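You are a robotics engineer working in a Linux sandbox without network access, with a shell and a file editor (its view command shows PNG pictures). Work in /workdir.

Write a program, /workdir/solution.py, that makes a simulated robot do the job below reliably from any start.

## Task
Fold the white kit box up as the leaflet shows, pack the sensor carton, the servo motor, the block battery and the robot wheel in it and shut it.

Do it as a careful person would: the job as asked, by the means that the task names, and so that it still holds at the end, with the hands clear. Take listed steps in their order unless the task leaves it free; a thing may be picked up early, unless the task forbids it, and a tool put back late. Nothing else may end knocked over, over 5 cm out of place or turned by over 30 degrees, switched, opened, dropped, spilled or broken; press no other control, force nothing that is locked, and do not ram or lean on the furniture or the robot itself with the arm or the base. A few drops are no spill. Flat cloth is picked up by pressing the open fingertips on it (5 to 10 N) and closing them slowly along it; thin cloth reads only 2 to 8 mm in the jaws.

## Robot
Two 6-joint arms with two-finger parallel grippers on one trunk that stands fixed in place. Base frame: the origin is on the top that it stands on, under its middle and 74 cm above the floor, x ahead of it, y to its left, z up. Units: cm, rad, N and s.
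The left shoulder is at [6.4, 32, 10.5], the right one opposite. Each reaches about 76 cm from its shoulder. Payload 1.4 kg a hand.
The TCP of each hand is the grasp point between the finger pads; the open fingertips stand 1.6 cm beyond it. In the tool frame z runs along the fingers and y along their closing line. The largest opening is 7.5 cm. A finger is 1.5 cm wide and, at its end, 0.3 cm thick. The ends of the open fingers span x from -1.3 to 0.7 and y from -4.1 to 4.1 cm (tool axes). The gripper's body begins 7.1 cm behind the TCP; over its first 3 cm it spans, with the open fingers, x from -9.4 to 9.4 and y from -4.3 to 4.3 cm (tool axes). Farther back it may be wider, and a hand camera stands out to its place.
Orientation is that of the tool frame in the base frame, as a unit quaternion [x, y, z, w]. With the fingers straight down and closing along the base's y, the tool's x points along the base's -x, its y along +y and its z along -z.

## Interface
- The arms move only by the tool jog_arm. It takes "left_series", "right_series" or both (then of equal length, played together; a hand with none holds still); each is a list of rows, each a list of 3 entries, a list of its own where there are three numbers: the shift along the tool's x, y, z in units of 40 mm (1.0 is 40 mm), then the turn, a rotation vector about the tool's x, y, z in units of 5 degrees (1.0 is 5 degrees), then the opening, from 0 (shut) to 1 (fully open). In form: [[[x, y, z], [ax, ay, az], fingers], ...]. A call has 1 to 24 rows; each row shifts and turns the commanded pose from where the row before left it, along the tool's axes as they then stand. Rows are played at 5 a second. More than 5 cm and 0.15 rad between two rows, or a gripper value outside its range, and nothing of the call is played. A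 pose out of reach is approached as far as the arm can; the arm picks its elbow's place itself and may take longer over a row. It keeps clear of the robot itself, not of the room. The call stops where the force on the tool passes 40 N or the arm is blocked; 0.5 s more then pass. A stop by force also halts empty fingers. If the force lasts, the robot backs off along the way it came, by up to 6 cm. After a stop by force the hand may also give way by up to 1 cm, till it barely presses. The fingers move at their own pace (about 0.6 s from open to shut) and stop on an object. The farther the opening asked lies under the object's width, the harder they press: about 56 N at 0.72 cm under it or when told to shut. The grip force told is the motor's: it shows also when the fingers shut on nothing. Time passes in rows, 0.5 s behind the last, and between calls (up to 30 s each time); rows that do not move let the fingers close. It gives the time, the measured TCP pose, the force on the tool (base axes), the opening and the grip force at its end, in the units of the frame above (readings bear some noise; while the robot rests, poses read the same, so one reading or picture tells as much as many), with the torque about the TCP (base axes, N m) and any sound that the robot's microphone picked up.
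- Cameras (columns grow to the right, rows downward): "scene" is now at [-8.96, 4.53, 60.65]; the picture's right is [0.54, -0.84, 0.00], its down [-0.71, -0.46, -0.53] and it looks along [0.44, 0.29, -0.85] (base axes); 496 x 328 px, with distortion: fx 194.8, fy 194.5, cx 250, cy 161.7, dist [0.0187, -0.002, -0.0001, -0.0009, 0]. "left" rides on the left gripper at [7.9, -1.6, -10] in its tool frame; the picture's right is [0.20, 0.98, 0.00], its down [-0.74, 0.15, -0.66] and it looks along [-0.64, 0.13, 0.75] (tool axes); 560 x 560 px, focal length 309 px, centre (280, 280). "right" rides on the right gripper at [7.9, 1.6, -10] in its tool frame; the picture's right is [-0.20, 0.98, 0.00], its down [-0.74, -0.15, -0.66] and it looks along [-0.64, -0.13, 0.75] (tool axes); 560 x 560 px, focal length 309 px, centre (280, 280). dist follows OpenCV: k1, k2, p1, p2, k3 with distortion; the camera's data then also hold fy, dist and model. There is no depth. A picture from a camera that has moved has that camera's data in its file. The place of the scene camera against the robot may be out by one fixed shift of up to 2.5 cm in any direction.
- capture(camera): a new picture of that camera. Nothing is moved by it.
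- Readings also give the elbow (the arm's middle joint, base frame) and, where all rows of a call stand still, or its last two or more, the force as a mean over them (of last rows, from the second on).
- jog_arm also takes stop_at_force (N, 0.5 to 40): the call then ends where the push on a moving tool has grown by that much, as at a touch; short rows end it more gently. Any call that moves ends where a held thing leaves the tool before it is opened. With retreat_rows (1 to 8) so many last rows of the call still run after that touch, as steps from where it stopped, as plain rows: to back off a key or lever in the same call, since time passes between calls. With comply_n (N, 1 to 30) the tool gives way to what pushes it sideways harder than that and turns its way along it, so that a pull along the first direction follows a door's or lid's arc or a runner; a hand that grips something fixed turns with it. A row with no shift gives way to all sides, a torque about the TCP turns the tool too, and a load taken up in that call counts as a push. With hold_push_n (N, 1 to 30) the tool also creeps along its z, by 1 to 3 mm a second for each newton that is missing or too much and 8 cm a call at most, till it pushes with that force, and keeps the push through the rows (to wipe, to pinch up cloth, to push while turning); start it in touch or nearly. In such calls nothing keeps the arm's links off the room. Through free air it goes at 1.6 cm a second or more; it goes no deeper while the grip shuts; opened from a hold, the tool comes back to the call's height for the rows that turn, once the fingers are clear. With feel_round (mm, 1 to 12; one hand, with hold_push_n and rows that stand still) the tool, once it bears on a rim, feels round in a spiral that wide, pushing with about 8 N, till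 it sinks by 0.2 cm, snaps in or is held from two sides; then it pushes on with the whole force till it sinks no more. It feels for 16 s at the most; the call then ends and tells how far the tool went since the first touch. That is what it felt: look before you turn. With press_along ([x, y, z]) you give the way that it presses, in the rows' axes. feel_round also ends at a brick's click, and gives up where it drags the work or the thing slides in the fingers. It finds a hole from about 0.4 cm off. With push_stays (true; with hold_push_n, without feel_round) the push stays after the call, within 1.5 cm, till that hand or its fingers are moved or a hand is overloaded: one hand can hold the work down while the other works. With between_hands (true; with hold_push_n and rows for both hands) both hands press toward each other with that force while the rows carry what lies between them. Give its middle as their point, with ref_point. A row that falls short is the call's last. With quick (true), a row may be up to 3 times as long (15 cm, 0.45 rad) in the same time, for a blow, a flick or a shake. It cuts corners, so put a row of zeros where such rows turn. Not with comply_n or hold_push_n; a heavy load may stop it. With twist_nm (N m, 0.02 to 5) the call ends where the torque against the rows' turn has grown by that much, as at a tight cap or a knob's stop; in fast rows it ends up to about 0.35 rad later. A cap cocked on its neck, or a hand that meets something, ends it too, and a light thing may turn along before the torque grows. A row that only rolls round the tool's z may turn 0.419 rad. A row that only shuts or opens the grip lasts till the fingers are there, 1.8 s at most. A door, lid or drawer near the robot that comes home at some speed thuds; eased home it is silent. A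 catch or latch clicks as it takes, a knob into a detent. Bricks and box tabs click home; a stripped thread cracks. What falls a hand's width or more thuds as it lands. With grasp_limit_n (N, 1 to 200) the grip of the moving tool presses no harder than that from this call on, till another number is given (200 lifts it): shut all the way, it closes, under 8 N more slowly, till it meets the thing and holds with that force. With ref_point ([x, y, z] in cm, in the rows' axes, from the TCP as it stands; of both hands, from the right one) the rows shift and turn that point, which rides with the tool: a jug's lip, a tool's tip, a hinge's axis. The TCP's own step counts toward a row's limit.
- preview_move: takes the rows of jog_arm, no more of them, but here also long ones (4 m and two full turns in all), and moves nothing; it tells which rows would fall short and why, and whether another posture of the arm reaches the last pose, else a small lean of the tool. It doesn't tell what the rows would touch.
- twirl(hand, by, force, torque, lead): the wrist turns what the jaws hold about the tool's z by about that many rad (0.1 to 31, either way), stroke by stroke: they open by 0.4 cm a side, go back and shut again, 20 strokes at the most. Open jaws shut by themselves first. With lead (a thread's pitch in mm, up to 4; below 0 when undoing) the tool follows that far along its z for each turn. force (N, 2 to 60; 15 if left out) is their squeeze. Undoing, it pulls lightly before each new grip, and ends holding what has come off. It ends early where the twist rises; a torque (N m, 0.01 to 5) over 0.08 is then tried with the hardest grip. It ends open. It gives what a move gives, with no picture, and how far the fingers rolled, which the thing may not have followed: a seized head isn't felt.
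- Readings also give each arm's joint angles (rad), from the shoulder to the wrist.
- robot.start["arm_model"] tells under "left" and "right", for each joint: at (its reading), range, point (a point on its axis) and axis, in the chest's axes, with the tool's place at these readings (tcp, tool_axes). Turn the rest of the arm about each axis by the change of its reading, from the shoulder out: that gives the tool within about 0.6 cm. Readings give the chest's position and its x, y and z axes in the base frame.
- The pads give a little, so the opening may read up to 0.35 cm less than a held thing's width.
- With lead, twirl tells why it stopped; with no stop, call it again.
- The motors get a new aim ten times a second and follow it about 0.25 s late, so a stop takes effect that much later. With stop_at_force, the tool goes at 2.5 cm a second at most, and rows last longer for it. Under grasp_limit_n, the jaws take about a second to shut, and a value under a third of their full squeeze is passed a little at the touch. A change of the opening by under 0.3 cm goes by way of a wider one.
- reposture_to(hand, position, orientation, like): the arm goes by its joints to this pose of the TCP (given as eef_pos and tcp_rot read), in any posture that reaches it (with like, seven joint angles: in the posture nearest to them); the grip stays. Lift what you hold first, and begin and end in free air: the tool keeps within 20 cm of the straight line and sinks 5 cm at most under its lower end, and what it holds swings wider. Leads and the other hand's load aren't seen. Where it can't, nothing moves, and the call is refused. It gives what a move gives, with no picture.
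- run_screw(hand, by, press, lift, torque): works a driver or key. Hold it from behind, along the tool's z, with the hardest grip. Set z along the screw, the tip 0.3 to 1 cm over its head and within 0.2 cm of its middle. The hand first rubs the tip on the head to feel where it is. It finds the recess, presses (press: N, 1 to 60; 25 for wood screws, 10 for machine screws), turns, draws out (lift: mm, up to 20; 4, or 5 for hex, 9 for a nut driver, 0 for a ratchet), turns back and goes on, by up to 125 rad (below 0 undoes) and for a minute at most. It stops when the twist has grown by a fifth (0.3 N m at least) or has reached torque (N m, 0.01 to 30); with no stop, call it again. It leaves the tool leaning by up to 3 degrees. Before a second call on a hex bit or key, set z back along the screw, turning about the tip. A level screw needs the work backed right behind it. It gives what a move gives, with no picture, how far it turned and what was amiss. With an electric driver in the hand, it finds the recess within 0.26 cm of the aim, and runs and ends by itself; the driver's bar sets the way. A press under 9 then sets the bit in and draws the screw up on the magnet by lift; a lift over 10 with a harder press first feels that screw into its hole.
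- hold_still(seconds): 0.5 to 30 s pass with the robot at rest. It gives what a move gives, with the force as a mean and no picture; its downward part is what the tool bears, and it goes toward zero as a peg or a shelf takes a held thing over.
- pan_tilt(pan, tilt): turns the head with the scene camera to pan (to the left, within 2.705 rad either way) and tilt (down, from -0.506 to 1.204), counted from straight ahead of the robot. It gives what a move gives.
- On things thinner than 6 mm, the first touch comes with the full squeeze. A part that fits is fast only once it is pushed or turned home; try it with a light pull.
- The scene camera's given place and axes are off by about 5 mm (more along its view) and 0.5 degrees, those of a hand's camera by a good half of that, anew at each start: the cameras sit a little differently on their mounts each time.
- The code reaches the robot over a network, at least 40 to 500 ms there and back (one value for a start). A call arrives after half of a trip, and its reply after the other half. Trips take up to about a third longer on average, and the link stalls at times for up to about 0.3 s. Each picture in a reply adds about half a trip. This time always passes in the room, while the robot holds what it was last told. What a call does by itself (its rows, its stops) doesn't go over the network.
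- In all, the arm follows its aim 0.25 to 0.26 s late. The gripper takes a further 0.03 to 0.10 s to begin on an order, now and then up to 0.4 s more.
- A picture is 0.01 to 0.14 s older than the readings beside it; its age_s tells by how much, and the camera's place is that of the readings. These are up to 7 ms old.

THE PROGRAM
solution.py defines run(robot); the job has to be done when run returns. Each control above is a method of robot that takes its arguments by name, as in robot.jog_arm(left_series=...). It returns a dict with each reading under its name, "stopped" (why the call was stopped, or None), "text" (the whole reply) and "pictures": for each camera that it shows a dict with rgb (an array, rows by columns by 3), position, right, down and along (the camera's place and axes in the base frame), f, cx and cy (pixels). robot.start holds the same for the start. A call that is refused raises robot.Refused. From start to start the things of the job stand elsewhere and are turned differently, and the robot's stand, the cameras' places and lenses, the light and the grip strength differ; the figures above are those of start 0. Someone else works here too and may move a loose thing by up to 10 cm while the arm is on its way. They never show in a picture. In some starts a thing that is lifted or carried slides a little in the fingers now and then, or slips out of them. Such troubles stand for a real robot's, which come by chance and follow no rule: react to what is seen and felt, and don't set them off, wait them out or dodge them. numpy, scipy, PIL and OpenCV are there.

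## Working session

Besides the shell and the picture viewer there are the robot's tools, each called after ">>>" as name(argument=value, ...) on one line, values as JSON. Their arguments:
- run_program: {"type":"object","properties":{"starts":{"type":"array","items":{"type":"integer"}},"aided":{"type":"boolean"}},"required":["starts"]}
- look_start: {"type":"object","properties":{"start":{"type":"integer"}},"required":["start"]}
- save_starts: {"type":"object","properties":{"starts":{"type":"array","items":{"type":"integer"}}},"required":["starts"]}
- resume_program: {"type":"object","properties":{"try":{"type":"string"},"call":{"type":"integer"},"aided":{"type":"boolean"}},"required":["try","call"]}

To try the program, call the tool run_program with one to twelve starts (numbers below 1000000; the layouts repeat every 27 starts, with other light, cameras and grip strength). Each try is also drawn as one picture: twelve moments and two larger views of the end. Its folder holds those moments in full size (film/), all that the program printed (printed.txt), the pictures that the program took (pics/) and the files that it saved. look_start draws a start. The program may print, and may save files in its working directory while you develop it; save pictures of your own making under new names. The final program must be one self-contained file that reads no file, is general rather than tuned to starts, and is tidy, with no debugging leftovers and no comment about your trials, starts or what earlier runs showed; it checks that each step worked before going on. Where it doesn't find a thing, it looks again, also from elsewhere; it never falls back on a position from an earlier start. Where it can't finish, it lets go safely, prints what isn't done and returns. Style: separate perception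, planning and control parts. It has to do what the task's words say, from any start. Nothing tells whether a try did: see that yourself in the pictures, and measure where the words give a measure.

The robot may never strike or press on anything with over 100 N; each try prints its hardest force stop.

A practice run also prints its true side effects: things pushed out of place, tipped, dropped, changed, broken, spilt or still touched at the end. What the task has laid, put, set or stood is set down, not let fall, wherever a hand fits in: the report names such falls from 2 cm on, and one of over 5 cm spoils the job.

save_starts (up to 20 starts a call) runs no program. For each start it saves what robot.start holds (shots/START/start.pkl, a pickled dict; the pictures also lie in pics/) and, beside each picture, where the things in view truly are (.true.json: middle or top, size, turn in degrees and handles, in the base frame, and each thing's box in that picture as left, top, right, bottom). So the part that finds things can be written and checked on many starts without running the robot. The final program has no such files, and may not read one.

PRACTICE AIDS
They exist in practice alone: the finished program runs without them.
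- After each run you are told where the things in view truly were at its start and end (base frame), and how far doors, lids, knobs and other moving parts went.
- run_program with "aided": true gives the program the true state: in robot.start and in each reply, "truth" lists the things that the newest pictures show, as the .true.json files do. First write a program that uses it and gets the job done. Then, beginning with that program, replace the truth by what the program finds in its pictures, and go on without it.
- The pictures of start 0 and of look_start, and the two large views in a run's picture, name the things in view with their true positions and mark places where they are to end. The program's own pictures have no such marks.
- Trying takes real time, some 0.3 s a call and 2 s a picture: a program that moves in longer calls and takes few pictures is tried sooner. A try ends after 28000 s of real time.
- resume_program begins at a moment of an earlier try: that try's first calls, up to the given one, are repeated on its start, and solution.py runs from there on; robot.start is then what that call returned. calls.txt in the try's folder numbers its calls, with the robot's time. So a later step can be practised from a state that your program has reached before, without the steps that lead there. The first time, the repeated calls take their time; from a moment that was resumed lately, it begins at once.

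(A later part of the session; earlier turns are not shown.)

```bash
cd /workdir; head -c 28000 src/e_job.py
```

```text
# ======================================================================================================
# The job
# ======================================================================================================

class Failed(Exception):
    pass


class Changed(Exception):
    """A look has shown that things are not as a plan took them to be."""


class Job:
    MOST_TIME = 4000

    def __init__(self, robot):
        self.robot, self.estimate = robot, Estimate()
        self.arms, self.room = Arms(robot, self.estimate), Room(self.estimate)
        self.planner = Planner(self.estimate, self.room)
        self.holding, self.parts, self.packed, self.tray = {}, {}, set(), None
        self.lifts, self.tries = collections.Counter(), collections.Counter()
        self.task = self.choice = None

    @property
    def angles(self):
        return self.estimate.angles

    def note(self, tag, hand=None):
        pass

    # --- looking with the head ---

    def head_views(self, pans, tilt=1.0):
        views = []
        for pan in np.clip(pans, -2.7, 2.7):
            self.robot.pan_tilt(pan=float(pan), tilt=tilt)
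            views.append(View(self.robot.capture(camera='scene')['pictures']['scene']))
            hide_robot(views[-1], [self.balls(hand) for hand in HANDS])
        return views

    def views_of(self, place, offsets=(-0.5, 0.5)):
        return self.head_views(np.arctan2(place[1], place[0] + 16) + np.array(offsets))

    def scan_room(self):
        """Finds the table, the walls, the blank, the leaflet and the tray; where one does not show, again with the arms drawn in."""
        views = self.head_views(np.linspace(2.4, -2.4, 7))
        edges = table_edges(views)
        self.room.furnish(edges, [beyond(edge, edges, views) for edge in edges])
        for tilt in (1.1, 0.9, None):
            (box, box_shows), (tray, tray_shows) = find_box(views, self.angles, edges), find_tray(views, edges)
            self.estimate.place_box(box, 1.0, 0.03)
            self.place_tray(tray)
            for view in views:
                view.hide(set_at(np.vstack([panel.outline for panel in PANELS.values()]) @ np.eye(2, 3), box))
            leaflet, leaflet_shows = find_leaflet(views, edges, np.array([0 * X, *map(shoulder, HANDS), self.estimate.origin, tray * [1, 1, 0]]))
            if leaflet_shows > 0.3:
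                self.room.solids['leaflet'] = Solid(leaflet + unit(leaflet - leaflet.mean(0)))
            self.note('room %s box %s %.2f tray %s %.2f leaflet %s %.2f' % (edges[:, 2].round(), box * [1, 1, 57.3], box_shows, tray[:2], tray_shows, leaflet.mean(0)[:2], leaflet_shows))
            if box_shows > 0.5 and tray_shows > 0.4 and (leaflet_shows > 0.4 or tilt != 1.1):
                return
            if tilt:
                self.park_both()
                views = self.head_views(np.linspace(-2, 2, 6), tilt)
        raise Failed('the flat box or the tray is nowhere to be seen')

    def place_tray(self, pose):
        self.tray, self.room.solids['tray'] = pose, Solid(set_at(block(TRAY_SIZE + [1, 1, 1.2]), pose))

    def check_tray(self, views):
        pose, shows = find_tray(views, self.room.table_edges, self.tray)
        if shows > 0.5:
            self.place_tray(pose)

    def refind_box(self):
        """Seeks the box with the head camera; where it does not show clearly, again with the arms drawn in."""
        for least in (0.6, 0.3):
            pose, shows = find_box(self.views_of(self.estimate.origin), self.angles, self.room.table_edges, self.estimate.x[36:])
            self.note('refind %s %.2f' % (pose * [1, 1, 57.3], shows))
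            if shows > least:
                self.planner.forgive()
                return self.estimate.place_box(pose, 1.0, 0.05)
            self.park_both()

    # --- looking with the hands ---

    def balls(self, hand):
        return arm_balls(hand, self.arms.joints(hand), self.arms.width(hand))

    def hand_view(self, hand):
        view, (p, R) = View(self.robot.capture(camera=hand)['pictures'][hand]), self.arms.pose(hand)
        view.stated = copy.copy(view)
        self.estimate.correct(view, hand, self.arms.joints(hand))
        hide_own_hand(view, p, R, self.arms.width(hand))
        hide_robot(view, [self.balls(OTHER[hand])])
        if hand in self.arms.carrying:
            view.hide(p + block((5.5, self.arms.width(hand), 2.4)) @ R.T)
        return view

    def look(self, hand):
        """Fits the box in a new picture: True if it matches, False if not, None if too little of it is in view."""
        self.view, q = self.hand_view(hand), self.arms.joints(hand)
        seen = self.estimate.fit_box(self.view, hand, q, 0.63)
        if seen is False:
            self.estimate.doubt_everything()
            seen = self.estimate.fit_box(self.view, hand, q, 0.52)
        return seen

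    def confirm(self, hand, hinges=()):
        """Makes sure, just before a hand goes to the card, that the box and these hinges are as planned."""
        pose, angle = self.estimate.x[36:].copy(), sum(self.angles[name] for name in hinges)
        if self.look(hand) is False:
            raise Changed('the box is not where it was')
        if Moves.apart(pose, self.estimate.x[36:]) > 2.5 or abs(sum(self.angles[name] for name in hinges) - angle) > 9:
            raise Changed('the box has moved')

    def survey(self, hand, hinges=()):
        """Looks at the box from where its place and these hinges show best, and from elsewhere till they are sure."""
        sure = {name: 7.5 if name == 'inner wall' else 4 for name in hinges if name != 'wall top'}
        matches, believed = 0, self.estimate.x[36:].copy()
        for tried in range(7):
            if tried == 3 and OTHER[hand] not in self.arms.carrying:
                self.park_both()
                hand = OTHER[hand]
            q = self.planner.viewpoint(hand, hinges, self.arms.goal[hand], self.balls(OTHER[hand]), tried > 0)
            if q is not None:
                with contextlib.suppress(Blocked):
                    self.go_to(hand, q, 0.0)
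            seen = self.look(hand)
            matches += bool(seen)
            if matches > 1 or matches and (tried > 3 or all(self.estimate.angle_spread[name] < limit for name, limit in sure.items())):
                return
            if not matches and tried % 2:
                self.refind_box()
            elif not matches and tried:
                self.estimate.place_box(believed, 1.5, 0.08)
        raise Failed('the box does not show as it should')

    def calibrate(self, hand):
        """Learns an arm's errors from views of the flat box, and its camera's seat from where the open fingers show."""
        greys = []
        for q in self.planner.calibration_postures(hand, self.balls(OTHER[hand])):
            with contextlib.suppress(Blocked):
                self.go_to(hand, q, FULL_OPENING)
                if self.look(hand) is False:
                    self.refind_box()
                    self.go_to(hand, q, FULL_OPENING)
                    self.look(hand)
                greys.append(self.view.rgb.mean(2))
                stated = self.view.stated, *self.arms.read_pose(hand)
        error = camera_seat_error(np.percentile(greys, 70, axis=0).astype(np.float32), *stated) if greys else None
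        if error is not None:
            self.estimate.camera_seat[hand] = error
        self.park(hand)

    def overlook(self, place, elsewhere=False):
        """A view from above of this place with the nearer hand's camera, or with the other's; None if neither gets there."""
        for hand in sorted(HANDS, key=lambda hand: -SIDE[hand] * place[1]):
            self.park(OTHER[hand])
            q = self.planner.overlook(hand, place * [1, 1, 0], self.arms.goal[hand], self.balls(OTHER[hand]), elsewhere)
            if q is not None:
                with contextlib.suppress(Blocked):
                    self.go_to(hand, q, 0.0)
                    if np.linalg.norm((place - self.estimate.origin)[:2]) < 10:
                        self.look(hand)
                    return self.hand_view(hand)
        return None

    def see_part(self, view, name):
        """The place and the yaw of a part in a hand's view, or None."""
        near = spot_part([view], name, self.room.table_edges)
        if near is not None:
            place, yaw, overlap = fit_part(view, name, near)
            self.note('see %s %s %.0f %.2f' % (name, place[:2], np.degrees(yaw), overlap))
            if overlap > 0.5 and (abs(view.project(place + block((5, 5, 2))) / view.size - 0.5) < 0.5).all():
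                return place, yaw
        return None

    def find_parts(self, names, places):
        """Looks for these parts at these places, then all over the table, and then at these places from elsewhere."""
        def look_at(place, elsewhere=False):
            view = self.overlook(place, elsewhere) if place is not None and missing else None
            for name in list(missing) if view else ():
                if found := self.see_part(view, name):
                    self.parts[name] = Part(name, *found)
                    missing.remove(name)

        missing = list(names)
        for place in places:
            look_at(place)
        if missing:
            self.park_both()
            views = self.head_views((-1.6, -0.8, 0, 0.8, 1.6))
            self.check_tray(views)
            for name in list(missing):
                look_at(spot_part(views, name, self.room.table_edges))
        for place in places * 2:
            look_at(place, True)
        return missing

    # --- moving ---

    def on_box(self, stops):
        return [stop.seen_from(self.estimate.origin, self.estimate.heading) for stop in stops]

    def here(self, hand):
        p, R = self.estimate.true_pose(hand, self.arms.goal[hand])
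        heading = self.estimate.heading
        return Stop((p - self.estimate.origin) @ heading, heading.T @ R, self.arms.opening[hand], np.zeros(3))

    def follow(self, hand, stops, grip_limit=None):
        self.arms.follow({hand: self.on_box(stops)}, grip_limit)

    def glide(self, hand, stops, step=1.5):
        self.follow(hand, through([self.here(hand)] + stops, step))

    def steer(self, hand, stops):
        """Pushes card along an arc of stops. The aim stays just ahead of the hand, and the force grows till the card gives."""
        places, offset, share, at = np.array([stop.place for stop in stops]), np.zeros(3), 1.0, 0
        ahead = unit(np.gradient(places, axis=0))
        for _ in stops:
            part = stops[at + 1:at + 3]
            self.follow(hand, [stop.but(place=stop.place + offset, force=share * stop.force) for stop in part])
            lag, give = (vector @ self.estimate.heading for vector in self.arms.lag_and_give(hand, *self.on_box(part[-1:])))
            errors = places - (part[-1].place - lag)
            at = np.linalg.norm(errors[max(at - 2, 0):at + 6], axis=1).argmin() + max(at - 2, 0)
            self.note('steer %d/%d %.1f %s' % (at, len(stops), share, offset.round(1)), hand)
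            if at > len(stops) - 3:
                break
            share = np.clip(share + lag @ ahead[at] / (abs(give @ ahead[at]) + 1), 0.4, 2.2)
            offset = np.clip(0.9 * offset + 0.7 * (errors[at] - ahead[at] * (errors[at] @ ahead[at])), -1.5, 1.5)
        return stops[-1].shifted(offset)

    def lean_on(self, hand, stop, seconds):
        """Brings a hand to a stop against the spring of the card and keeps it there, with whatever force that takes."""
        way, force, until = unit(stop.force), 0.8 * np.linalg.norm(stop.force), self.arms.reading['time'] + seconds + 2
        while (left := until - self.arms.reading['time']) > 0.5:
            self.follow(hand, [stop.but(force=force * way)])
            lag, give = (vector @ self.estimate.heading @ way for vector in self.arms.lag_and_give(hand, *self.on_box([stop.but(force=way)])))
            before, force = force, np.clip(force + (abs(lag) > 0.08) * lag / (give + 0.05), 0, 13)
            if force == before:
                self.arms.wait(np.clip(left - 1, 0.5, 5))

    def go_to(self, hand, q, opening):
        self.let_go(hand)
        width, margin = max(opening, self.arms.width(hand)), 2
        if hand in self.arms.carrying:
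            width, margin, opening = FULL_OPENING, 2.6, self.arms.opening[hand]
        for _ in range(2):
            way = self.room.route(hand, self.arms.goal[hand], q, width, self.balls(OTHER[hand]), margin)
            if way is not None:
                return self.arms.travel(hand, way, opening)
            if OTHER[hand] in self.holding or q is PARKED:
                break
            self.park(OTHER[hand])
        raise Blocked(f'no free way for the {hand} arm')

    def fly(self, hand, stop):
        stop, = self.on_box([stop])
        self.go_to(hand, within_limits(hand, self.estimate.joints_for(hand, stop.tcp, stop.axes)), stop.opening)

    def park(self, hand):
        if np.abs(PARKED - self.arms.goal[hand]).max() > 0.01:
            self.go_to(hand, PARKED, self.arms.opening[hand])

    def park_both(self):
        for hand in sorted(HANDS, key=lambda hand: hand in self.holding):
            with contextlib.suppress(Blocked):
                self.park(hand)
        for hand in HANDS:
            self.park(hand)

    def hold(self, hand, stop):
        now = self.holding.get(hand)
        if now is None or not np.allclose(now.tcp, stop.tcp) or not np.allclose(now.axes, stop.axes):
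            self.let_go(OTHER[hand])
            self.park(OTHER[hand])
            self.planner.bad_holds.append((hand, stop.place))
            self.fly(hand, way_into(stop)[0])
            self.planner.bad_holds.pop()
            self.confirm(hand)
            self.planner.bad_holds.append((hand, stop.place))
            self.glide(hand, way_into(stop)[1:])
            self.note('holds', hand)
            if self.arms.lag_and_give(hand, *self.on_box([stop]))[0][2] > 1.5:
                raise Blocked('the holding hand has slipped off')
            self.planner.bad_holds.pop()
        elif not np.allclose(now.force, stop.force):
            self.follow(hand, between(now, stop))
        self.holding[hand] = stop

    def let_go(self, hand):
        stop = self.holding.pop(hand, None)
        if stop is not None:
            self.follow(hand, through(way_into(stop)[::-1], 2))

    def withdraw(self):
        """Gets both hands off the card after a move has gone wrong."""
        for hand in sorted(HANDS, key=lambda hand: hand in self.holding):
            self.holding.pop(hand, None)
            for _ in range(3):
                now, width = self.here(hand), self.arms.width(hand)
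                free = now.but(opening=min(width + 2.5, FULL_OPENING) if width > 0.15 and hand not in self.arms.carrying else now.opening)
                try:
                    if now.place[2] < 9:
                        self.follow(hand, [now.but(opening=free.opening)] * 3 + between(free, from_above(free, 9)), 200)
                    break
                except Blocked:
                    with contextlib.suppress(Blocked):
                        self.arms.retrace(hand)
        self.estimate.box_may_have_moved(0.6, 0.04)

    def begin(self, task):
        """Picks a hand and an option for a task, sets the other hand, and brings the first one to the card."""
        worth, choice = self.planner.choose(task)
        if choice is None:
            raise Changed('the hands do not reach it')
        hand, option, hold = choice
        self.choice, self.task = (worth, hand, option), task
        self.planner.distrust(task, hand, option, task.retry_cost)
        if hold is None:
            self.let_go(hand)
            self.park(OTHER[hand])
        else:
            self.hold(OTHER[hand], hold)
        approach, *legs = task.legs(*option)
        self.fly(hand, approach[0])
        self.confirm(hand, task.hinges)
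        self.glide(hand, approach)
        self.arms.settle(hand)
        self.note('ready', hand)
        return hand, legs

    def end(self, hand, leave, expected):
        self.follow(hand, leave, 200)
        self.estimate.box_may_have_moved(0.3, 0.01)
        for name, (angle, spread) in expected.items():
            self.estimate.expect(name, angle, spread)
        self.survey(hand, expected)
        self.note('left', hand)

    def slide(self, way):
        """Slides the box along a way, or along as much of it as one grip allows."""
        for count in np.unique(np.linspace(len(way), 1, 7).astype(int))[::-1]:
            task = Slide(self.angles, way[:count])
            if self.planner.choose(task)[0] > -0.3:
                break
        else:
            self.planner.lenience += 0.35
        hand, (grip, carry, leave) = self.begin(task)
        self.follow(hand, grip, 40)
        self.note('gripped', hand)
        self.follow(hand, carry)
        self.follow(hand, leave, 200)
        self.estimate.x[36:] += self.estimate.heading @ task.poses[-1]
        self.planner.forgive()
        self.estimate.box_may_have_moved(0.6, 0.04)
        self.estimate.expect(self.choice[2][0], 88, 4)
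        self.survey(hand)
        self.note('slid', hand)

    def make_room(self, tasks):
        """Slides the box to where the first of these tasks, and as many as can be of the next ones, can be done."""
        if self.planner.worth_at(tasks[:1]):
            return
        self.check_tray(self.views_of(self.tray, (0,)))
        moves, best, tried = Moves(self.estimate, self.room), (0, None), 0
        for tried, node in enumerate(itertools.islice(moves.promising(tasks), 60)):
            worths = self.planner.worth_at(tasks, moves.poses[node])
            merit = len(worths) + max(min(worths, default=0), -1.5) / 2
            best = max(best, (merit, node), key=lambda pair: pair[0])
            if best[0] > len(tasks) + 0.25 - tried / 15 and best[1] is not None:
                break
        goal = best[1]
        self.note('goal %s %.1f %d' % (goal and moves.poses[goal] * [1, 1, 57.3], best[0], tried))
        if goal is None:
            self.planner.lenience += 0.7
            return
        for _ in range(6):
            self.slide(moves.way_to(goal))
            moves = Moves(self.estimate, self.room)
            if moves.apart(moves.now, moves.poses[goal]) < 1.5:
                return

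    # --- folding ---

    def lift_edge(self, task):
        task.press, task.squeeze, task.dip = task.EFFORTS[self.lifts[task.name] % len(task.EFFORTS)]
        self.lifts[task.name] += 1
        hand, (down, touch, firm, lift, leave) = self.begin(task)
        self.follow(hand, down)
        self.follow(hand, touch, 10)
        self.follow(hand, firm)
        self.follow(hand, firm[-1:], task.squeeze)
        self.note('touch', hand)
        self.follow(hand, lift)
        self.note('lifted', hand)
        self.end(hand, leave, task.outcome)

    def bend(self, task):
        """Follows a task's arc, and keeps the card bent for a while so that it springs back less."""
        hand, (arc, leave) = self.begin(task)
        self.follow(hand, arc)
        self.note('bent', hand)
        if task.dwell:
            self.arms.wait(task.dwell)
        self.end(hand, leave, task.outcome)

    def overbend(self, task):
        hand, (closer, arc, leave) = self.begin(task)
        self.follow(hand, closer)
        self.lean_on(hand, self.steer(hand, arc), task.dwell)
        self.note('held', hand)
        self.end(hand, leave, task.outcome)

    def square(self, task):
        hand, (grip, _, leave) = self.begin(task)
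        self.follow(hand, grip * 3, 40)
        self.arms.wait(4)
        self.note('gripped', hand)
        self.end(hand, leave, task.outcome)

    def roll_front(self, task):
        hand, (arc, shut) = self.begin(task)
        option, clicks = self.choice[2], self.arms.clicks
        self.follow(hand, arc)
        self.note('bent', hand)
        self.follow(hand, shut * 2, 200)
        self.note('shut', hand)
        pinch = shut[0]
        for _ in range(3):
            if self.arms.clicks > clicks or not 0.6 < self.arms.width(hand) < 1.6:
                break
            pinch = self.latch_front(hand, pinch, task.sequel(hand, option))
        latched = self.arms.clicks > clicks
        free = pinch.but(opening=3.0 if latched else FULL_OPENING)
        self.end(hand, [free] * 3 + between(free, from_above(free, 8), 2),
                 task.outcome if latched else {'front wall': (55, 15), 'wall top': (30, 15), 'inner wall': (65, 15)})

    def latch_front(self, hand, pinch, task):
        """Presses the wall top down with the other hand; the pinch is eased meanwhile, so that the inner wall can sink."""
        other, clicks = OTHER[hand], self.arms.clicks
        self.let_go(other)
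        self.park(other)
        choice = self.planner.choose(task)[1]
        if choice is None:
            return pinch
        better, (hover, over, above, last, press) = task.pinch(*choice[1]), way_into(choice[2])
        if not np.allclose(better.axes, pinch.axes):
            self.follow(hand, [pinch.but(opening=2.0)] * 2 + between(pinch.but(opening=2.0), better.but(opening=2.0), 0.7))
            self.follow(hand, [better] * 3)
        self.holding[hand], eased = better, better.but(opening=self.arms.width(hand) + 0.4)
        self.fly(other, hover)
        self.glide(other, [over, above])
        self.arms.settle(other)
        self.follow(other, [last])
        self.note('top', other)
        for force in (12, 22, 28):
            press = press.but(force=-force * (Z + 0.2 * X))
            self.follow(other, between(last, press))
            last = press
            if force > 20:
                rocked = better.but(axes=turn(Y, -0.2) @ better.axes)
                self.follow(hand, [eased] * 3 + [better] * 3)
                self.note('eased', hand)
                if force > 25 and self.arms.clicks < clicks + 2:
                    self.follow(hand, between(better, rocked, 1, 0.04) + [rocked.but(opening=eased.opening)] * 2 + [eased] * 2 + [better] * 3)
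                    self.note('rocked', hand)
        self.holding = {other: press}
        self.park(other)
        return better

    def lift_lid(self, task):
        hand, (grip, lift, leave) = self.begin(task)
        self.follow(hand, grip, 15)
        self.follow(hand, lift)
        self.note('bent', hand)
        self.end(hand, leave, task.outcome)

    def shut_lid(self, task):
        hand, (arc, lower, press, leave) = self.begin(task)
        self.follow(hand, arc)
        self.arms.wait(task.dwell)
        self.note('bent', hand)
        self.park(OTHER[hand])
        self.note('alone', hand)
        self.follow(hand, lower)
        self.note('lowered', hand)
        self.follow(hand, press)
        self.note('pressed', hand)
        self.end(hand, leave, task.outcome)

    def perform(self, task):
        actions = {EdgeLift: self.lift_edge, Overbend: self.overbend, EarFold: self.bend, Square: self.square,
                   FrontRoll: self.roll_front, LidLift: self.lift_lid, LidSwing: self.bend, LidShut: self.shut_lid}
        actions[type(task)](task)

    def attempt(self, action, *arguments):
        """Does an action; where an arm is stopped on the way or things have changed, it frees the hands and looks at the box anew."""
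        if self.arms.reading['time'] > self.MOST_TIME:
            raise Failed('it takes too long')
        self.task, self.choice = None, (0, 'left', None)
        try:
            action(*arguments)
        except (Blocked, Changed) as trouble:
            self.note('BLOCKED ' + str(trouble)[:80])
            doubtful = self.task.outcome if self.task else {}
            if isinstance(trouble, Blocked):
                if self.task:
                    self.planner.distrust(self.task, *self.choice[1:], 0.8)
                for name in doubtful:
                    self.estimate.expect(name, self.angles[name], 12)
                self.withdraw()
            with contextlib.suppress(Blocked):
                self.put_back()
                self.survey(self.choice[1], doubtful)

    def fold_up(self, stages):
        """Does what is left of these stages, always the earliest first, moving the box where the hands do not reach."""
        moves, last = 0, None
        while due := [(i, name) for i, (names, kinds) in enumerate(stages) for name in names
                      if any(kind.due(self.angles, name, self.tries[kinds, name]) for kind in kinds)]:
            stage, name = due[0]
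            plans = [list(itertools.islice(agenda(self.angles, stages[stage:], name, self.tries), 4)) for i, name in due if i == stage]
            tasks = next((plan for plan in plans if self.planner.worth_at(plan[:1])), None)
            name, kinds = (tasks or plans[0])[0].name, stages[stage][1]
            self.tries[kinds, name] += bool(tasks)
            moves = 0 if tasks else moves + 1
            if self.tries[kinds, name] > 5 * len(kinds) + 2 or moves > 6:
                raise Failed(f'the {name if isinstance(name, str) else name[0]} ' + ('does not stay folded' if tasks else 'is out of reach'))
            self.note(f'== {type(tasks[0]).__name__ if tasks else "move"} {name}')
            if tasks:
                self.attempt(self.perform, tasks[0])
                if (kinds, name) != last:
                    self.planner.lenience, last = 0.0, (kinds, name)
            else:
                self.attempt(self.make_room, plans[0])

    # --- packing ---

    def pack_all(self):
        """Packs the parts in their order, and looks into the box at the end to see that all lie right."""
        last_seen = dict.fromkeys(PARTS, self.tray)
        for _ in range(30):
            name = next((name for name in PARTS if name not in self.packed), None)
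            if name is None and self.check_packed():
                return
            if name is not None:
                if name not in self.parts:
                    unknown = [other for other in PARTS if other not in self.parts and other not in self.packed]
                    self.attempt(self.find_parts, unknown, [last_seen[name]] + [self.estimate.origin] * (last_seen[name] is not self.tray))
                if name in self.parts:
                    last_seen[name] = self.parts[name].place
                    self.note('== pack ' + name)
                    self.attempt(self.pack, name)
        raise Failed('not all parts lie in the box')

    def check_packed(self):
        """Looks for all parts; those that show elsewhere than well inside the box have to be packed anew."""
        self.parts = {}
        self.attempt(self.find_parts, PARTS, [self.estimate.origin])
        self.parts = {name: part for name, part in self.parts.items() if not part.packed(self.estimate.origin, self.estimate.heading)}
        self.packed = set(PARTS) - set(self.parts)
        return not self.parts

    def pack(self, name):
        """Takes a part up and sets it down in the box, or first moves the box to where that can be done."""
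        part = self.parts[name]
        if part.packed(self.estimate.origin, self.estimate.heading) and np.linalg.norm(self.on_table(part.slot) - part.place) < 1.2:
            return self.packed.add(self.parts.pop(name).name)
        others = [other for other in self.parts.values() if other is not part]
        tasks = [Pack(self.angles, part, hand, self.planner.grips(hand, part, others)) for hand in HANDS]
        (worth, choice), task = max(((self.planner.choose(task), task) for task in tasks), key=lambda pair: (pair[0][0], len(pair[1].options)))
        if not task.options:
            raise Failed(f'the {name} is out of reach')
        if choice is None:
            return self.make_room([task])
        hand, option = choice[:2]
        self.choice, self.task = (worth, hand, option), task
        self.planner.distrust(task, hand, option, 0.3)
        self.let_go(hand)
        self.park(OTHER[hand])
        if self.take(hand, pa
```

```bash
cd /workdir; tail -c +28001 src/e_job.py; cat src/f_run.py; cat dev/harness.py; cat exp/all.py; cat exp/p2.py; cat mk.sh
```

```text
rt, option):
            self.set_down(hand, task, option)
            self.packed.add(name)

    def on_table(self, spot):
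        return self.estimate.origin + self.estimate.heading @ [*spot, CARD]

    def take(self, hand, part, option):
        """Takes a part up, unless a last look shows that it lies otherwise than planned."""
        self.fly(hand, from_above(self.at_part(part, option), 9))
        found = self.see_part(self.hand_view(hand), part.name)
        del self.parts[part.name]
        if found is None:
            return False
        moved, (part, turned) = np.linalg.norm(found[0] - part.place), part.seen_at(*found)
        if moved > 2.5 or turned > 0.25:
            self.parts[part.name] = part
            return False
        grip = self.at_part(part, option)
        self.glide(hand, [from_above(grip, 5), grip.shifted(2.2 * Z)])
        self.arms.settle(hand)
        self.glide(hand, [grip], 0.7)
        self.note('ready', hand)
        shut = grip.but(opening=part.narrowest(option[0]) - 1.4)
        self.follow(hand, [shut] * 3, 25)
        self.note('taken', hand)
        if not part.narrowest(option[0]) - 0.85 < self.arms.width(hand) < part.across(option[0]) + 0.45:
            raise Blocked(f'the {part.name} is not between the fingers')
        self.arms.carrying[hand] = part, option
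        self.glide(hand, [from_above(shut, Pack.HEIGHT)])
        return True

    def set_down(self, hand, task, option):
        (approach, down, leave), width = task.legs(*option), self.arms.width(hand)
        self.fly(hand, approach[0])
        self.confirm(hand)
        self.glide(hand, approach)
        self.arms.settle(hand)
        if self.arms.width(hand) < width - 0.7:
            self.arms.carrying.clear()
            raise Blocked(f'the {task.name} has slipped out')
        self.follow(hand, down)
        self.note('down', hand)
        self.arms.carrying.clear()
        self.follow(hand, leave[:-1] + between(*leave[-2:], 1.5), 200)

    def put_back(self):
        """Sets what a hand still carries down where it was taken."""
        for hand, (part, option) in list(self.arms.carrying.items()):
            free = self.at_part(part, option)
            shut = free.but(opening=self.arms.opening[hand])
            self.fly(hand, from_above(shut, Pack.HEIGHT))
            self.glide(hand, [shut.shifted(Z), shut], 1)
            self.arms.carrying.clear()
            self.follow(hand, [free] * 3 + between(free, from_above(free, 9), 1.5), 200)

    def at_part(self, part, option):
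        heading = self.estimate.heading
        return part.grip(*option[:2]).seen_from((part.place - self.estimate.origin) @ heading, heading.T @ part.axes)

    # --- the whole job ---

    def shut(self):
        """Shuts the lid, and sees that it stays shut with the hands clear."""
        while True:
            self.fold_up([STAGES[4], LAST_STAGE])
            self.park_both()
            self.arms.wait(10)
            self.estimate.expect('lid', self.angles['lid'], 6)
            self.survey(self.choice[1], ['lid'])
            if not LidShut.due(self.angles, 'lid', 0):
                return

    def prepare(self):
        self.scan_room()
        self.park_both()
        for hand in sorted(HANDS, key=lambda hand: -SIDE[hand] * self.estimate.origin[1]):
            self.calibrate(hand)

    def carry_out(self):
        steps = [('find the things', self.prepare), ('fold the box up', lambda: self.fold_up(STAGES)),
                 ('pack the parts', self.pack_all), ('shut the lid', self.shut)]
        try:
            while steps:
                steps[0][1]()
                del steps[0]
        except (Failed, Blocked) as trouble:
            print(f'Not done: {", ".join(name for name, _ in steps)} ({trouble}).')
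            self.withdraw()
        for clear in (self.put_back, self.park_both):
            with contextlib.suppress(Blocked):
                clear()


def run(robot):
    Job(robot).carry_out()


# ---------------------------------------------------------------- development harness
import pickle, time
np.set_printoptions(precision=2, suppress=True, linewidth=170)
RESUME = None
SHORT = {'bottom': 'b', 'front wall': 'FW', 'wall top': 'WT', 'inner wall': 'IW', 'back wall': 'BW', 'lid': 'LID', 'flap': 'FL'}
TRUE = {'front wall': 'front wall', 'wall top': 'wall top', 'inner wall': 'inner wall', 'back wall': 'back wall', 'lid': 'lid', 'flap': 'lid flap'}
for s_, n_ in ((1, 'right'), (-1, 'left')):
    for k_, t_, a_ in (('side', 'side', 'S'), ('front ear', 'front ear', 'fe'), ('back ear', 'back ear', 'be'), ('wing', 'lid wing', 'W')):
        TRUE[k_, s_] = n_ + ' ' + t_; SHORT[k_, s_] = a_ + '+-'[s_ < 0]

class Rec:
    def __init__(self, robot):
        self.r = robot; self.start = robot.start; self.Refused = robot.Refused; self.log = [('start', {}, dict(robot.start))]; self.states = {}
    def __getattr__(self, n):
        def f(**k):
            out = getattr(self.r, n)(**k); self.log.append((n, k, dict(out)))
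            for key in out:
                if 'out of reach' in key or 'heard' in key: print('  !', key, out[key])
            return out
        return f

class Dev(Job):
    CHEAT = False; MOST_TIME = 2300; CONTACTS = 0; VIEW = (20, 25, (0, 0, 3), 44); SHOW = ()
    def __init__(self, robot, sim=None):
        Job.__init__(self, robot); self.sim = sim; self.E = self.estimate; self.mem = {}; self.ims = []; self.shown = {}; self.seen = {}; self.choice = None
        if RESUME:
            st = pickle.loads(bytes.fromhex(RESUME)); vars(self.E).update(st['E']); vars(self.arms).update(st['arms']); self.mem = st['mem']
            self.holding = {h: Stop(**v) for h, v in st.get('holding', {}).items()}
        if sim:
            self.room.walls = np.array([[0, -1, 55.]]); self.room.table_edges = np.array([[-1, 0, 47.]]); self.look('left'); self.tray = np.array([30., 70, 0]); self.check_tray = self.views_of = lambda *a: None
    def mark(self, name):
        if self.sim: return
        self.robot.states[name] = (len(self.robot.log) - 1, pickle.dumps(dict(E={k: v for k, v in vars(self.E).items() if k != 'last_fit'}, mem=self.mem,
            holding={h: vars(s) for h, s in self.holding.items()}, arms={k: v for k, v in vars(self.arms).items() if k not in ('robot', 'estimate', 'reading', 'carrying')})))
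    def things(self): return {t['name'].replace('white kit box ', ''): t for t in self.robot.log[-1][2].get('truth', [])}
    def true_angles(self):
        if self.sim: A = self.sim.angles(); return {k: A[v] for k, v in TRUE.items()}
        T = self.things(); self.seen.update({k: T[v]['now'] for k, v in TRUE.items() if v in T}); return self.seen
    def look(self, hand):
        if self.sim:
            o, B = self.sim.true_box(); self.E.place_box([*o[:2], np.arctan2(B[1, 0], B[0, 0])], .1, .01); self.E.angles.update(self.true_angles())
            self.E.angle_spread = {k: 0.7 for k in HINGES}; return True
        before = {k: v for k, v in vars(self.E).items() if k != 'last_fit'}; before = pickle.dumps(before)
        ok = Job.look(self, hand); f = self.E.last_fit; T = self.true_angles(); self.fresh = {k for k, v in TRUE.items() if v in self.things()}
        self.robot.states.setdefault('looks', []).append((len(self.robot.log) - 1, hand, before, dict(T)))
        off = ' '.join('%s%.0f~%.0f(%.0f)' % (SHORT[k], self.angles[k], self.E.angle_spread[k], a) for k, a in T.items() if k in self.fresh and abs(a - self.angles[k]) > 3.5)
        if off or not ok: print('  look', hand[0], ok, f and '%.0f %.2f' % (f.weight, f.support), off)
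        if self.CHEAT: self.E.angles.update(T)
        return ok
    STEP = 0
    def follow(self, hand, stops, grip_limit=None):
        if not self.STEP or len(stops) < 14 or grip_limit: return Job.follow(self, hand, stops, grip_limit)
        for i in range(0, len(stops), self.STEP): Job.follow(self, hand, stops[i:i + self.STEP]); self.note('step', hand)
    def tip(self, hand, finger=0):
        p, R = self.arms.pose(hand); return (p + R @ fingertip(finger, self.arms.width(hand)) - self.E.origin) @ self.E.heading
    def note(self, tag, hand=None):
        if tag == 'holds' and self.tip(hand)[2] < 1 and not isinstance(self.task, LidShut): return
        if tag.startswith('steer') and int(tag.split()[1].split('/')[0])%4: return
        out = '%-7s t%.0f ' % (tag, self.arms.reading['time'])
        if tag == 'ready' and self.choice:
            out += '[%.1f %s %s] ' % (self.choice[0], self.choice[1][0], ' '.join(str(np.round(o, 1)[:2] if isinstance(o, np.ndarray) else SHORT.get(o, o)) for o in self.choice[2]))
            for h, s in self.holding.items(): out += 'hold %s lean %.0f ' % (s.place[:2], np.degrees(np.arccos(-s.axes[2, 2])))
        elif hand:
            t = self.tip(hand); out += '%s F%s w%.2f ' % (t.round(1), (self.arms.push(hand, self.E.origin + self.E.heading @ t) @ self.E.heading).round(0), self.arms.width(hand))
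        if tag in ('touch', 'lifted'): out += '%s %s g%.0f ' % (self.tip(hand, 1).round(1), self.tip(hand, -1).round(1), self.arms.reading[hand + '_gripper_force'])
        A = dict(self.true_angles()) or dict(self.angles); out += ' '.join('%s%.0f' % (SHORT[k] + '=', a) for k, a in A.items() if abs(a - self.shown.get(k, 0)) > 1.4)
        self.shown.update({k: a for k, a in A.items() if abs(a - self.shown.get(k, 0)) > 1.4})
        if self.sim:
            o, B = self.sim.true_box(); m = (o - self.E.origin) @ self.E.heading; a = np.degrees(to_rotvec(B @ self.E.heading.T))
            if np.abs(m).max() > .15 or np.abs(a).max() > 1: out += ' box %s %s' % (m.round(1), a.round(0))
            if self.sim.hits: out += ' HITS %s' % self.sim.hits; self.sim.hits = {}
            if self.CONTACTS: out += ' | ' + ', '.join('%s/%s %.0f' % (a, b, f) for (a, b), f in self.sim.contacts().items() if f > self.CONTACTS and 'table' not in a + b and 'bottom' not in a + b).replace('right', 'r').replace('left', 'l').replace('finger', 'f')
            if tag in self.SHOW: self.ims.append(self.sim.render(*self.VIEW, label=tag))
        elif 'white kit box' in self.things():
            b = self.things()['white kit box']; b = (b['centre'], b['yaw'], b['tilt'])
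            if b != self.shown.get('box'): out += ' box %s %s t%s' % b; self.shown['box'] = b
        if tag in ('slid', 'end'): out += ' est %s' % (self.E.x[36:] * [1, 1, 57.3]).round(1)
        print(out)

def run(robot):
    rec = Rec(robot)
    try: main(Dev(rec))
    finally:
        pickle.dump(rec.log, open('log.pkl', 'wb')); pickle.dump(rec.states, open('states.pkl', 'wb'))

def why(d, task, top=3):
    out = []; P = d.planner; panels = raised_panels([task.still])
    for cost, option, stops in task.paths:
        tcp, axes, opening, force = (np.array([getattr(s, k) for s in stops]) for k in ('tcp', 'axes', 'opening', 'force'))
        for hand in HANDS:
            q, m = P.reach(hand, tcp, axes, force); c, r = arm_balls(hand, q, opening); k = BLADE_BALLS
            g = [m, d.room.fixed_clearance(c[0, :, k:], r[k:]), body_clearance(hand, c, r).min(0), d.room.box_clearance(c[0, :, task.touching:], r[task.touching:], panels)]
            out.append((round(min(x.min() for x in g), 1), hand, option, [(round(float(x.min()), 1), int(x.argmin())) for x in g], len(stops), q[0, m.argmin()]))
    for o in sorted(out, key=lambda o: -o[0])[:top]: print(*o)

def main(d):
    import sys, traceback; sys.stdout=open('out.txt','w',1)
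    try: d.carry_out()
    except Exception as e: print('STOP',repr(e)[:150],[(f.name,f.lineno) for f in traceback.extract_tb(e.__traceback__)][-5:])
    d.note('end')
import numpy as np
def items(box):
    a=np.radians(box[2]-90); R=np.array([[np.cos(a),-np.sin(a)],[np.sin(a),np.cos(a)]])
    return {n:(*(np.array(box[:2])+R@PARTS[n][1]),box[2]) for n in PARTS}
BOX=(24,-2,320)
SIM=dict(box=BOX,items=items(BOX),angles={'right side':88,'left side':88,'right front ear':90,'left front ear':90,'right back ear':88,'left back ear':88,'front wall':90,'wall top':90,'inner wall':90,'right lid wing':100,'left lid wing':100,'lid flap':100,'back wall':45},catch=True)
def main(d):
    d.park_both(); d.CONTACTS=0.3
    t=LidShut(d.angles,'lid'); hand,(arc,lower,press,leave)=d.begin(t)
    for i in range(0,len(arc),6): d.follow(hand,arc[i:i+6]); d.note('arc',hand)
    d.arms.wait(6); d.note('wait',hand); o=OTHER[hand]
    for s in through(way_into(d.holding.pop(o))[::-1],2): d.follow(o,[s]); d.note('out',hand)
    d.park(o); d.note('parked',hand)
    for i in range(0,len(lower),3): d.follow(hand,lower[i:i+3]); d.note('low',hand)
    d.follow(hand,press); d.note('pr',hand); d.follow(hand,leave); d.note('left',hand)
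#!/bin/bash
cat src/[a-e]_*.py dev/harness.py "$@" > solution.py; python3 -m py_compile solution.py
```

```bash
cd /workdir; ls runs | tail -20; ls exp mim tools; tools/o.sh 046 84 1350 2300 | cut -c1-230 | head -70
```

```text
045_start65
045_start67
045_start69
045_start73
045_start74
045_start75
045_start79
046_start103
046_start105
046_start106
046_start107
046_start81
046_start84
046_start86
046_start88
046_start95
046_start97
046_start98
046_start99
047_start11
exp:
all.py
c1.py
c2.py
e1.py
e2.py
e3.py
e4.py
e5.py
e6.py
f1.py
g1.py
lib.py
m1.py
p1.py
p2.py
p3.py
p4.py
p5.py
p6.py
probe.py
probe2.py
q1.py
q2.py
q3.py
r1.py
r2.py
r3.py
roll.py
s1.py
scan.py
t.py
t2.py

mim:
go.py
sim.py

tools:
ba.py
brief.py
calls.py
dry.py
ed.py
fits.py
keep.py
lag.py
latch.py
lib.py
logs.py
map.py
mont.py
o.sh
rect.py
relook.py
resume.py
rooms.pkl
rooms.py
scan.py
selfcol.py
showfit.py
src.py
tips.py
left t1355 [-8.5 5.5 13.6] F[-0 2 4.] box [23.5, -10.4] -180.0
see sensor carton [24.03 5.46] 28 0.99 t1364 LID=1 box [23.5, -10.4] -179.0
see servo motor [20.54 13.42] 199 0.96 t1364 
see block battery [28.59 17 ] 207 0.81 t1364 
see robot wheel [31.88 9.06] 117 0.90 t1364 
== pack sensor carton t1364 
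see sensor carton [24 5.38] 28 0.96 t1369 
ready t1375 [0.6 l 270 -15 270] 
taken t1377 [15.6 -1.8 0.7] F[-1 -0 -2.] w5.29 
down t1387 [2.1 -3.2 0.6] F[-0 -1 -5.] w5.29 BW=46 box [23.5, -10.4] -179.0
== pack servo motor t1390 box [23.5, -10.4] -179.0
see servo motor [20.72 13.4 ] 199 0.91 t1392 
ready t1398 [0.6 l 90 -15 90] 
taken t1400 [23.7 1.5 0.9] F[-1 -0 -4.] w5.33 
down t1411 [-2.9 -3.1 0.8] F[-1 -0 -5.] w5.33 box [23.5, -10.4] -179.0
== pack block battery t1414 box [23.5, -10.4] -179.0
see block battery [28.77 16.98] 210 0.81 t1416 
ready t1422 [1.3 l 90 0 90] 
taken t1425 [27.4 -6.5 0.9] F[0 -0 -4.] w4.54 
down t1435 [2.3 3.3 0.9] F[0 -1 -6.] w4.54 box [23.5, -10.4] -179.0
== pack robot wheel t1438 box [23.5, -10.4] -179.0
see robot wheel [32.3 9.42] 35 0.90 t1443 
ready t1449 [1.2 l 90 0 210] 
taken t1451 [19.6 -10.2 0.7] F[-0 -1 -3.] w4.63 
down t1463 [-2.4 3.1 0.6] F[-0 -0 -4.] w4.63 box [23.5, -10.4] -179.0
see sensor carton [24.96 -8.32] 1 0.98 t1472 box [23.5, -10.4] -179.0
see servo motor [25 -13.15] 180 0.95 t1472 
see block battery [18.18 -7.33] 179 0.95 t1472 
see robot wheel [18.65 -12.58] 105 0.94 t1472 
== move lid t1472 
goal [16 -12 240.02] 0.6 12 t1472 
ready t1497 [0.2 r S- -1 -15] BW=43
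slid t1515 [-8.8 -3.2 14.5] F[0 1 5.] BW=41 box [17.7, -12.6] -31.0 t0 est [16.5 -12.5 599.5]
== LidShut lid t1515 
holds t1533 [3.7 7.2 4.7] F[-5 -4 -21.] box [17.7, -12.6] -30.0
ready t1539 [1.2 l 45 0 30 -18] hold [4.2 8.15] lean 43 
bent t1552 [-0.2 1.1 9.7] F[1 0 -3.] BW=90 LID=54 be+=90
alone t1558 [-0.2 1 9.6] F[1 0 -3.] 
lowered t1560 [2.4 -0 4.6] F[2 0 -4.] LID=92 box [17.1, -12.8] -32.0
pressed t1561 [2.4 -0.2 4.2] F[2 0 -11.] box [17.0, -12.8] -32.0
left t1566 [-9.8 -5.7 14.5] F[-1 -1 1.] BW=52 LID=51 be+=88
== LidShut lid t1566 
holds t1584 [3.9 7.2 4.7] F[-6 -5 -23.] 
ready t1589 [1.6 l 45 0 42 -18] hold [4.2 8.15] lean 43 
bent t1598 [-0.5 0.7 10 ] F[1 1 -3.] BW=82 LID=62
alone t1604 [-0.5 0.7 9.9] F[1 1 -3.] be-=93
lowered t1606 [2.4 -0.2 4.4] F[2 0 -4.] BW=90 S+=92 LID=93 box [16.9, -12.7] -32.0
pressed t1608 [2.3 -0.3 4.2] F[2 0 -11.] 
left t1613 [-11.1 -6.1 15.2] F[-1 -0 2.] BW=52 be-=88 LID=54 box [16.9, -12.8] -32.0
== LidShut lid t1613 
holds t1630 [5.2 7 4.4] F[-1 -4 -22.] box [16.8, -12.7] -32.0
ready t1636 [1.6 l 45 0 42 0] hold [4.2 8.15] lean 31 
bent t1645 [-1.3 -0.2 10.9] F[4 1 -7.] BW=77 LID=59 be+=109 W+=108 W-=109 box [16.6, -12.8] -31.0
alone t1650 [-1.1 -0.1 10.4] F[2 0 -5.] BW=79 be-=107 be+=107
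lowered t1652 [2.5 -1.9 4.6] F[3 -0 -5.] BW=90 S-=92 be-=90 LID=93 W+=103 W-=103 box [16.2, -12.7] -31.0
pressed t1654 [2.4 -2 4.4] F[3 -1 -12.] 
left t1658 [-5.4 -2.3 12.4] F[-1 1 1.] BW=58 LID=59 be+=88 box [16.2, -12.8] -31.0
== move front wall t1658 
goal None 0.0 59 t1658 
== move front wall t1658 
goal None 0.0 59 t1658 
== move front wall t1658 
goal None 0.0 59 t1658 
== move front wall t1658 
goal None 0.0 59 t1658 be-=89
== move front wall t1658 
goal None 0.0 59 t1658 
== move front wall t1658 
goal None 0.0 59 t1658 
Not done: shut the lid (the front wall is out of reach).
```

```bash
cd /workdir; cp -r src /tmp/src_046; mkdir -p old; cp -r src old/src_046; grep -n "class Estimate" -A150 src/b_track.py | cut -c1-190
```

```text
312:class Estimate:
313-    """A Kalman filter over the errors of both arms and the pose of the box on the table.
314-
315-    Each arm has 18 errors: its joints' zeros, the seat of its hand and the seat of its base.
316-    """
317-
318-    ARM_SPREAD = np.r_[[0.012] * 3, [0.04] * 3, [0.25] * 3, [0.02] * 3, [0.3] * 3, [0.01] * 3]
319-    PICTURE_SPREAD = np.r_[[0.07] * 3, [0.003] * 3]
320-    SLOT = {'left': slice(0, 18), 'right': slice(18, 36), 'box': slice(36, 39)}
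321-
322-    def __init__(self):
323-        self.x = np.zeros(39)
324-        self.covariance = np.diag(np.r_[self.ARM_SPREAD, self.ARM_SPREAD, 1, 1, 1] ** 2)
325-        self.camera_seat = {hand: np.zeros(3) for hand in HANDS}
326-        self.angles = {name: 0.0 for name in HINGES}
327-        self.former, self.angle_spread = dict(self.angles), dict(self.angles)
328-
329-    @property
330-    def origin(self):
331-        return np.array([*self.x[36:38], 0])
332-
333-    @property
334-    def heading(self):
335-        return turn(Z, self.x[38])
336-
337-    def place_box(self, pose, shift, twist):
338-        self.x[36:] = pose
339-        self.covariance[36:], self.covariance[:, 36:] = 0, 0
340-        self.box_may_have_moved(shift, twist)
341-
342-    def box_may_have_moved(self, shift, twist):
343-        self.covariance[36:, 36:] += np.diag([shift, shift, twist]) ** 2
344-
345-    def doubt_everything(self):
346-        self.box_may_have_moved(1.8, 0.1)
347-        self.angle_spread = {name: spread and max(spread, 5) for name, spread in self.angle_spread.items()}
348-
349-    def expect(self, name, angle, spread):
350-        self.former[name], self.angles[name], self.angle_spread[name] = self.angles[name], angle, spread
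351-
352-    @staticmethod
353-    def sensitivity(hand, q, at):
354-        points, _, _, R = arm_chain(hand, q)
355-        seat = np.block([[R, -skew(at - points[-1]) @ R], [0 * R, R]])
356-        base = np.block([[np.eye(3), -skew(at - shoulder(hand) * [1, 1, 0])], [0 * R, np.eye(3)]])
357-        return np.hstack([jacobian(hand, q, at), seat, base])
358-
359-    def true_pose(self, hand, q):
360-        """Where the TCP truly is when the joints read q."""
361-        x = self.x[self.SLOT[hand]]
362-        points, _, _, R = arm_chain(hand, q + x[:6])
363-        wrist, R, lean = points[-1] + R @ x[6:9], R @ from_rotvec(x[9:12]), from_rotvec(x[15:])
364-        foot = shoulder(hand) * [1, 1, 0]
365-        return foot + x[12:15] + lean @ (wrist + R @ (WRIST_TO_TCP - self.camera_seat[hand]) - foot), lean @ R
366-
367-    def joints_for(self, hand, p, R):
368-        """The joint readings at which the TCP truly has this pose."""
369-        x = self.x[self.SLOT[hand]]
370-        foot, lean = shoulder(hand) * [1, 1, 0], from_rotvec(x[15:])
371-        wrist = foot + (p - R @ (WRIST_TO_TCP - self.camera_seat[hand]) - foot - x[12:15]) @ lean
372-        R = lean.T @ R @ from_rotvec(x[9:12]).T
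373-        return inverse(hand, wrist + R @ (WRIST_TO_TCP - x[6:9]), R)[0] - x[:6]
374-
375-    def correct(self, view, hand, q):
376-        """Moves the camera of a hand's picture to where it truly is."""
377-        (p, R), (true_p, true_R) = forward(hand, q), self.true_pose(hand, q)
378-        view.position = true_p + true_R @ ((view.position - p) @ R + self.camera_seat[hand])
379-        view.axes = true_R @ R.T @ view.axes
380-
381-    def observation(self, hand, q, position):
382-        """How the state moves a hand camera against the box, in the box's axes."""
383-        H = np.zeros((6, 39))
384-        H[:, self.SLOT[hand]] = self.sensitivity(hand, q, position)
385-        H[:2, 36:38], H[:3, 38], H[5, 38] = -np.eye(2), np.cross(position - self.origin, Z), -1
386-        return np.kron(np.eye(2), self.heading.T) @ H
387-
388-    def prior(self, view, hand, q):
389-        """The hinges that may have turned, and how unsure they and the camera's pose against the box are."""
390-        H = self.observation(hand, q, view.position)
391-        hinges = [name for group in HINGE_GROUPS if any(self.angle_spread[name] for name in group) for name in group]
392-        prior = np.diag(np.r_[self.PICTURE_SPREAD, [max(self.angle_spread[name], 0.5) for name in hinges]] ** 2)
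393-        prior[:6, :6] += H @ self.covariance @ H.T
394-        return H, hinges, prior
395-
396-    def doubt_after(self, view, hand, q, wanted):
397-        """How unsure the wanted hinges would be after this view, and how many points of edges it would show."""
398-        _, hinges, prior = self.prior(view, hand, q)
399-        eye = (view.position - self.origin) @ self.heading
400-        edges = Edges(view, eye, self.heading.T @ view.axes, self.angles)
401-        J = np.einsum('ni,nik->nk', edges.normals, edges.shifts(eye, hinges)) * np.maximum(0.3 * edges.cut, np.where(edges.darkens, 0.12, 0.05))[:, None]
402-        spread = np.sqrt(np.diag(np.linalg.inv(J.T @ J + np.linalg.inv(prior))))[6:]
403-        return sum(spread[hinges.index(name)] for name in wanted if name in hinges), edges.weight.sum()
404-
405-    def fit_box(self, view, hand, q, least_support):
406-        """Fits the box in a corrected picture and takes in what that tells: True if it matches, None if too little of it is in view."""
407-        H, hinges, prior = self.prior(view, hand, q)
408-        fit = self.last_fit = EdgeFit(view, (view.position - self.origin) @ self.heading, self.heading.T @ view.axes, self.angles, hinges, prior).solve([self.former, SPRUNG])
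409-        if fit is None or fit.weight < 25:
410-            return None
411-        if fit.support < least_support or fit.x[:6] @ np.linalg.solve(prior[:6, :6], fit.x[:6]) > 60:
412-            return False
413-        gain = self.covariance @ H.T @ np.linalg.inv(prior[:6, :6])
414-        self.x = self.x + gain @ fit.x[:6]
415-        self.covariance = self.covariance - gain @ (prior[:6, :6] - fit.covariance[:6, :6]) @ gain.T
416-        self.angles = fit.angles
417-        for name, variance in zip(hinges, np.diag(fit.covariance)[6:]):
418-            self.angle_spread[name] = max(np.sqrt(variance), 0.7)
419-        return True
420-
421-
422-def hide_robot(view, arms):
423-    """Hides the mast, the feet and these balls of the arms."""
424-    for balls in [MAST, (np.array([shoulder(hand) * [1, 1, 0.4] for hand in HANDS]), [5.5] * 2), *arms]:
425-        view.hide_balls(*balls)
426-
427-
428-def hide_own_hand(view, p, R, opening):
429-    for finger in (1, -1):
430-        for a, b in zip(FINGER_SECTIONS, FINGER_SECTIONS[1:]):
431-            corners = [(x, finger * (opening / 2 + y), z) for z, back, thick in (a, b) for x in (FINGER_FRONT, back) for y in (0, thick)]
432-            view.hide(p + np.array(corners) @ R.T)
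433-    view.hide(p + np.array(list(itertools.product((-9.4, 0.9), (-5.2, 5.2), (-6.3, -12)))) @ R.T)
434-
435-
436-# The ends of the open fingers as their outlines show them to the hand's camera, in the tool frame.
437-OUTLINED_TIPS = np.array([[0.56, -3.96, 1.55], [0.56, 3.96, 1.55]])
438-
439-
440-def fingertip_pixel(grey, near):
441-    """The end of the dark finger that points up the picture near this pixel, or None."""
442-    left, top = (near - [26, 26]).astype(int)
443-    window = cv2.resize(grey[top:top + 60, left:left + 52], None, fx=4, fy=4, interpolation=cv2.INTER_LINEAR)
444-    dark, bright = np.percentile(window, 6), np.median(window[:100])
445-    labels = cv2.connectedComponents((window < (dark + bright) / 2).astype(np.uint8))[1]
446-    rows, columns = np.nonzero(labels == np.bincount(labels[-1], minlength=2)[1:].argmax() + 1)
447-    if bright - dark < 35 or len(rows) < 1500 or not 20 < rows.min() < 190:
448-        return None
449-    end = np.sort(rows)[20]
450-    return np.array([left + (columns[(rows > end + 6) & (rows < end + 24)].mean() + 0.5) / 4, top + (end + 0.5) / 4]) - 0.5
451-
452-
453-def camera_seat_error(grey, view, p, R):
454-    """How far the hand's camera sits from its stated place, in the tool's axes, judged by the open fingers."""
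455-    tips = p + OUTLINED_TIPS @ R.T
456-    stated = view.project(tips)
457-    seen = [fingertip_pixel(grey, pixel) for pixel in stated]
458-    if any(pixel is None for pixel in seen):
459-        return None
460-    motions = [np.broadcast_to(-a, tips.shape) for a in R.T] + [np.cross(tips - view.position, view.axes[:, 2])]
461-    J = np.column_stack([(view.project(tips + 1e-3 * m) - stated).ravel() / 1e-3 for m in motions])
462-    weights = np.diag(1 / np.array([0.3, 0.3, 0.3, 0.006]) ** 2)
```

```bash
cd /workdir; grep -n "SPRUNG\|HINGE_GROUPS" src/*.py | cut -c1-220; sed -n '/def solve/,/^class Estimate/p' src/b_track.py | cut -c1-200
```

```text
src/b_track.py:178:HINGE_GROUPS = [FRONT_PARTS, ('back wall', 'lid')] + [(name,) for name in WALLS + FRONT_EARS + BACK_EARS + LID_EDGES]
src/b_track.py:180:SPRUNG = dict(zip(FRONT_PARTS, (50, 5, 76)))  # how the front rests once it has been rolled and has not caught
src/b_track.py:293:        for group in [group for group in HINGE_GROUPS if group[0] in self.hinges]:
src/b_track.py:391:        hinges = [name for group in HINGE_GROUPS if any(self.angle_spread[name] for name in group) for name in group]
src/b_track.py:408:        fit = self.last_fit = EdgeFit(view, (view.position - self.origin) @ self.heading, self.heading.T @ view.axes, self.angles, hinges, prior).solve([self.former, SPRUNG])
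src/c_shapes.py:122:        self.hinges = next((group for group in HINGE_GROUPS if name in group), ())
    def solve(self, hints):
        x = np.zeros(len(self.prior))
        edges, shifts = self.edges(x)
        if len(edges.pixels) < 20:
            return None
        spread = np.sqrt(np.einsum('nik,kl,nil->n', shifts, self.prior, shifts).mean())
        starts, covariance = [x], self.prior * 1.5
        for blur, count in ((6, 8000), (3, 3000)):
            if spread > blur:
                starts = [y for start in starts for y in self.search(start, covariance, blur, count, 5 if len(starts) == 1 else 1)]
                J = shifts.reshape(-1, len(x))
                covariance = np.linalg.inv(self.prior_weight + 3 * J.T @ J / len(J) / (2 * blur) ** 2)
        fit = max((self.refine(start) for start in starts), key=lambda fit: fit.score)
        fitter, spreads = self, dict(zip(self.hinges, np.sqrt(np.diag(self.prior))[6:]))
        for group in [group for group in HINGE_GROUPS if group[0] in self.hinges]:
            hinted = [{name: hint[name] for name in group} for hint in hints if group[0] in hint and max(spreads[name] for name in group) > 2.5]
            for angles in [hint for hint in hinted if any(abs(hint[name] - fit.angles[name]) > 6 for name in group)] + fitter.rivals(fit, group):
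                other_fitter, other = fitter.refit(fit, angles)
                surprise = min(sum(((other.angles[name] - self.angles[name]) / spreads[name]) ** 2 / 2 for name in group), self.SURPRISE)
                if other.score - 1 - surprise * (1 + (min(spreads[name] for name in group) < 2)) > fit.score:
                    fitter, fit = other_fitter, other
        return fit


def distinct(score, pixels, apart, count):
    """The best few guesses whose pixels lie well apart."""
    chosen = []
    for k in np.argsort(-score)[:200]:
        if len(chosen) < count and np.isfinite(score[k]) and all(np.linalg.norm(pixels[k] - pixels[j], axis=1).mean() > apart for j in chosen):
            chosen.append(k)
    return chosen


class Estimate:
```

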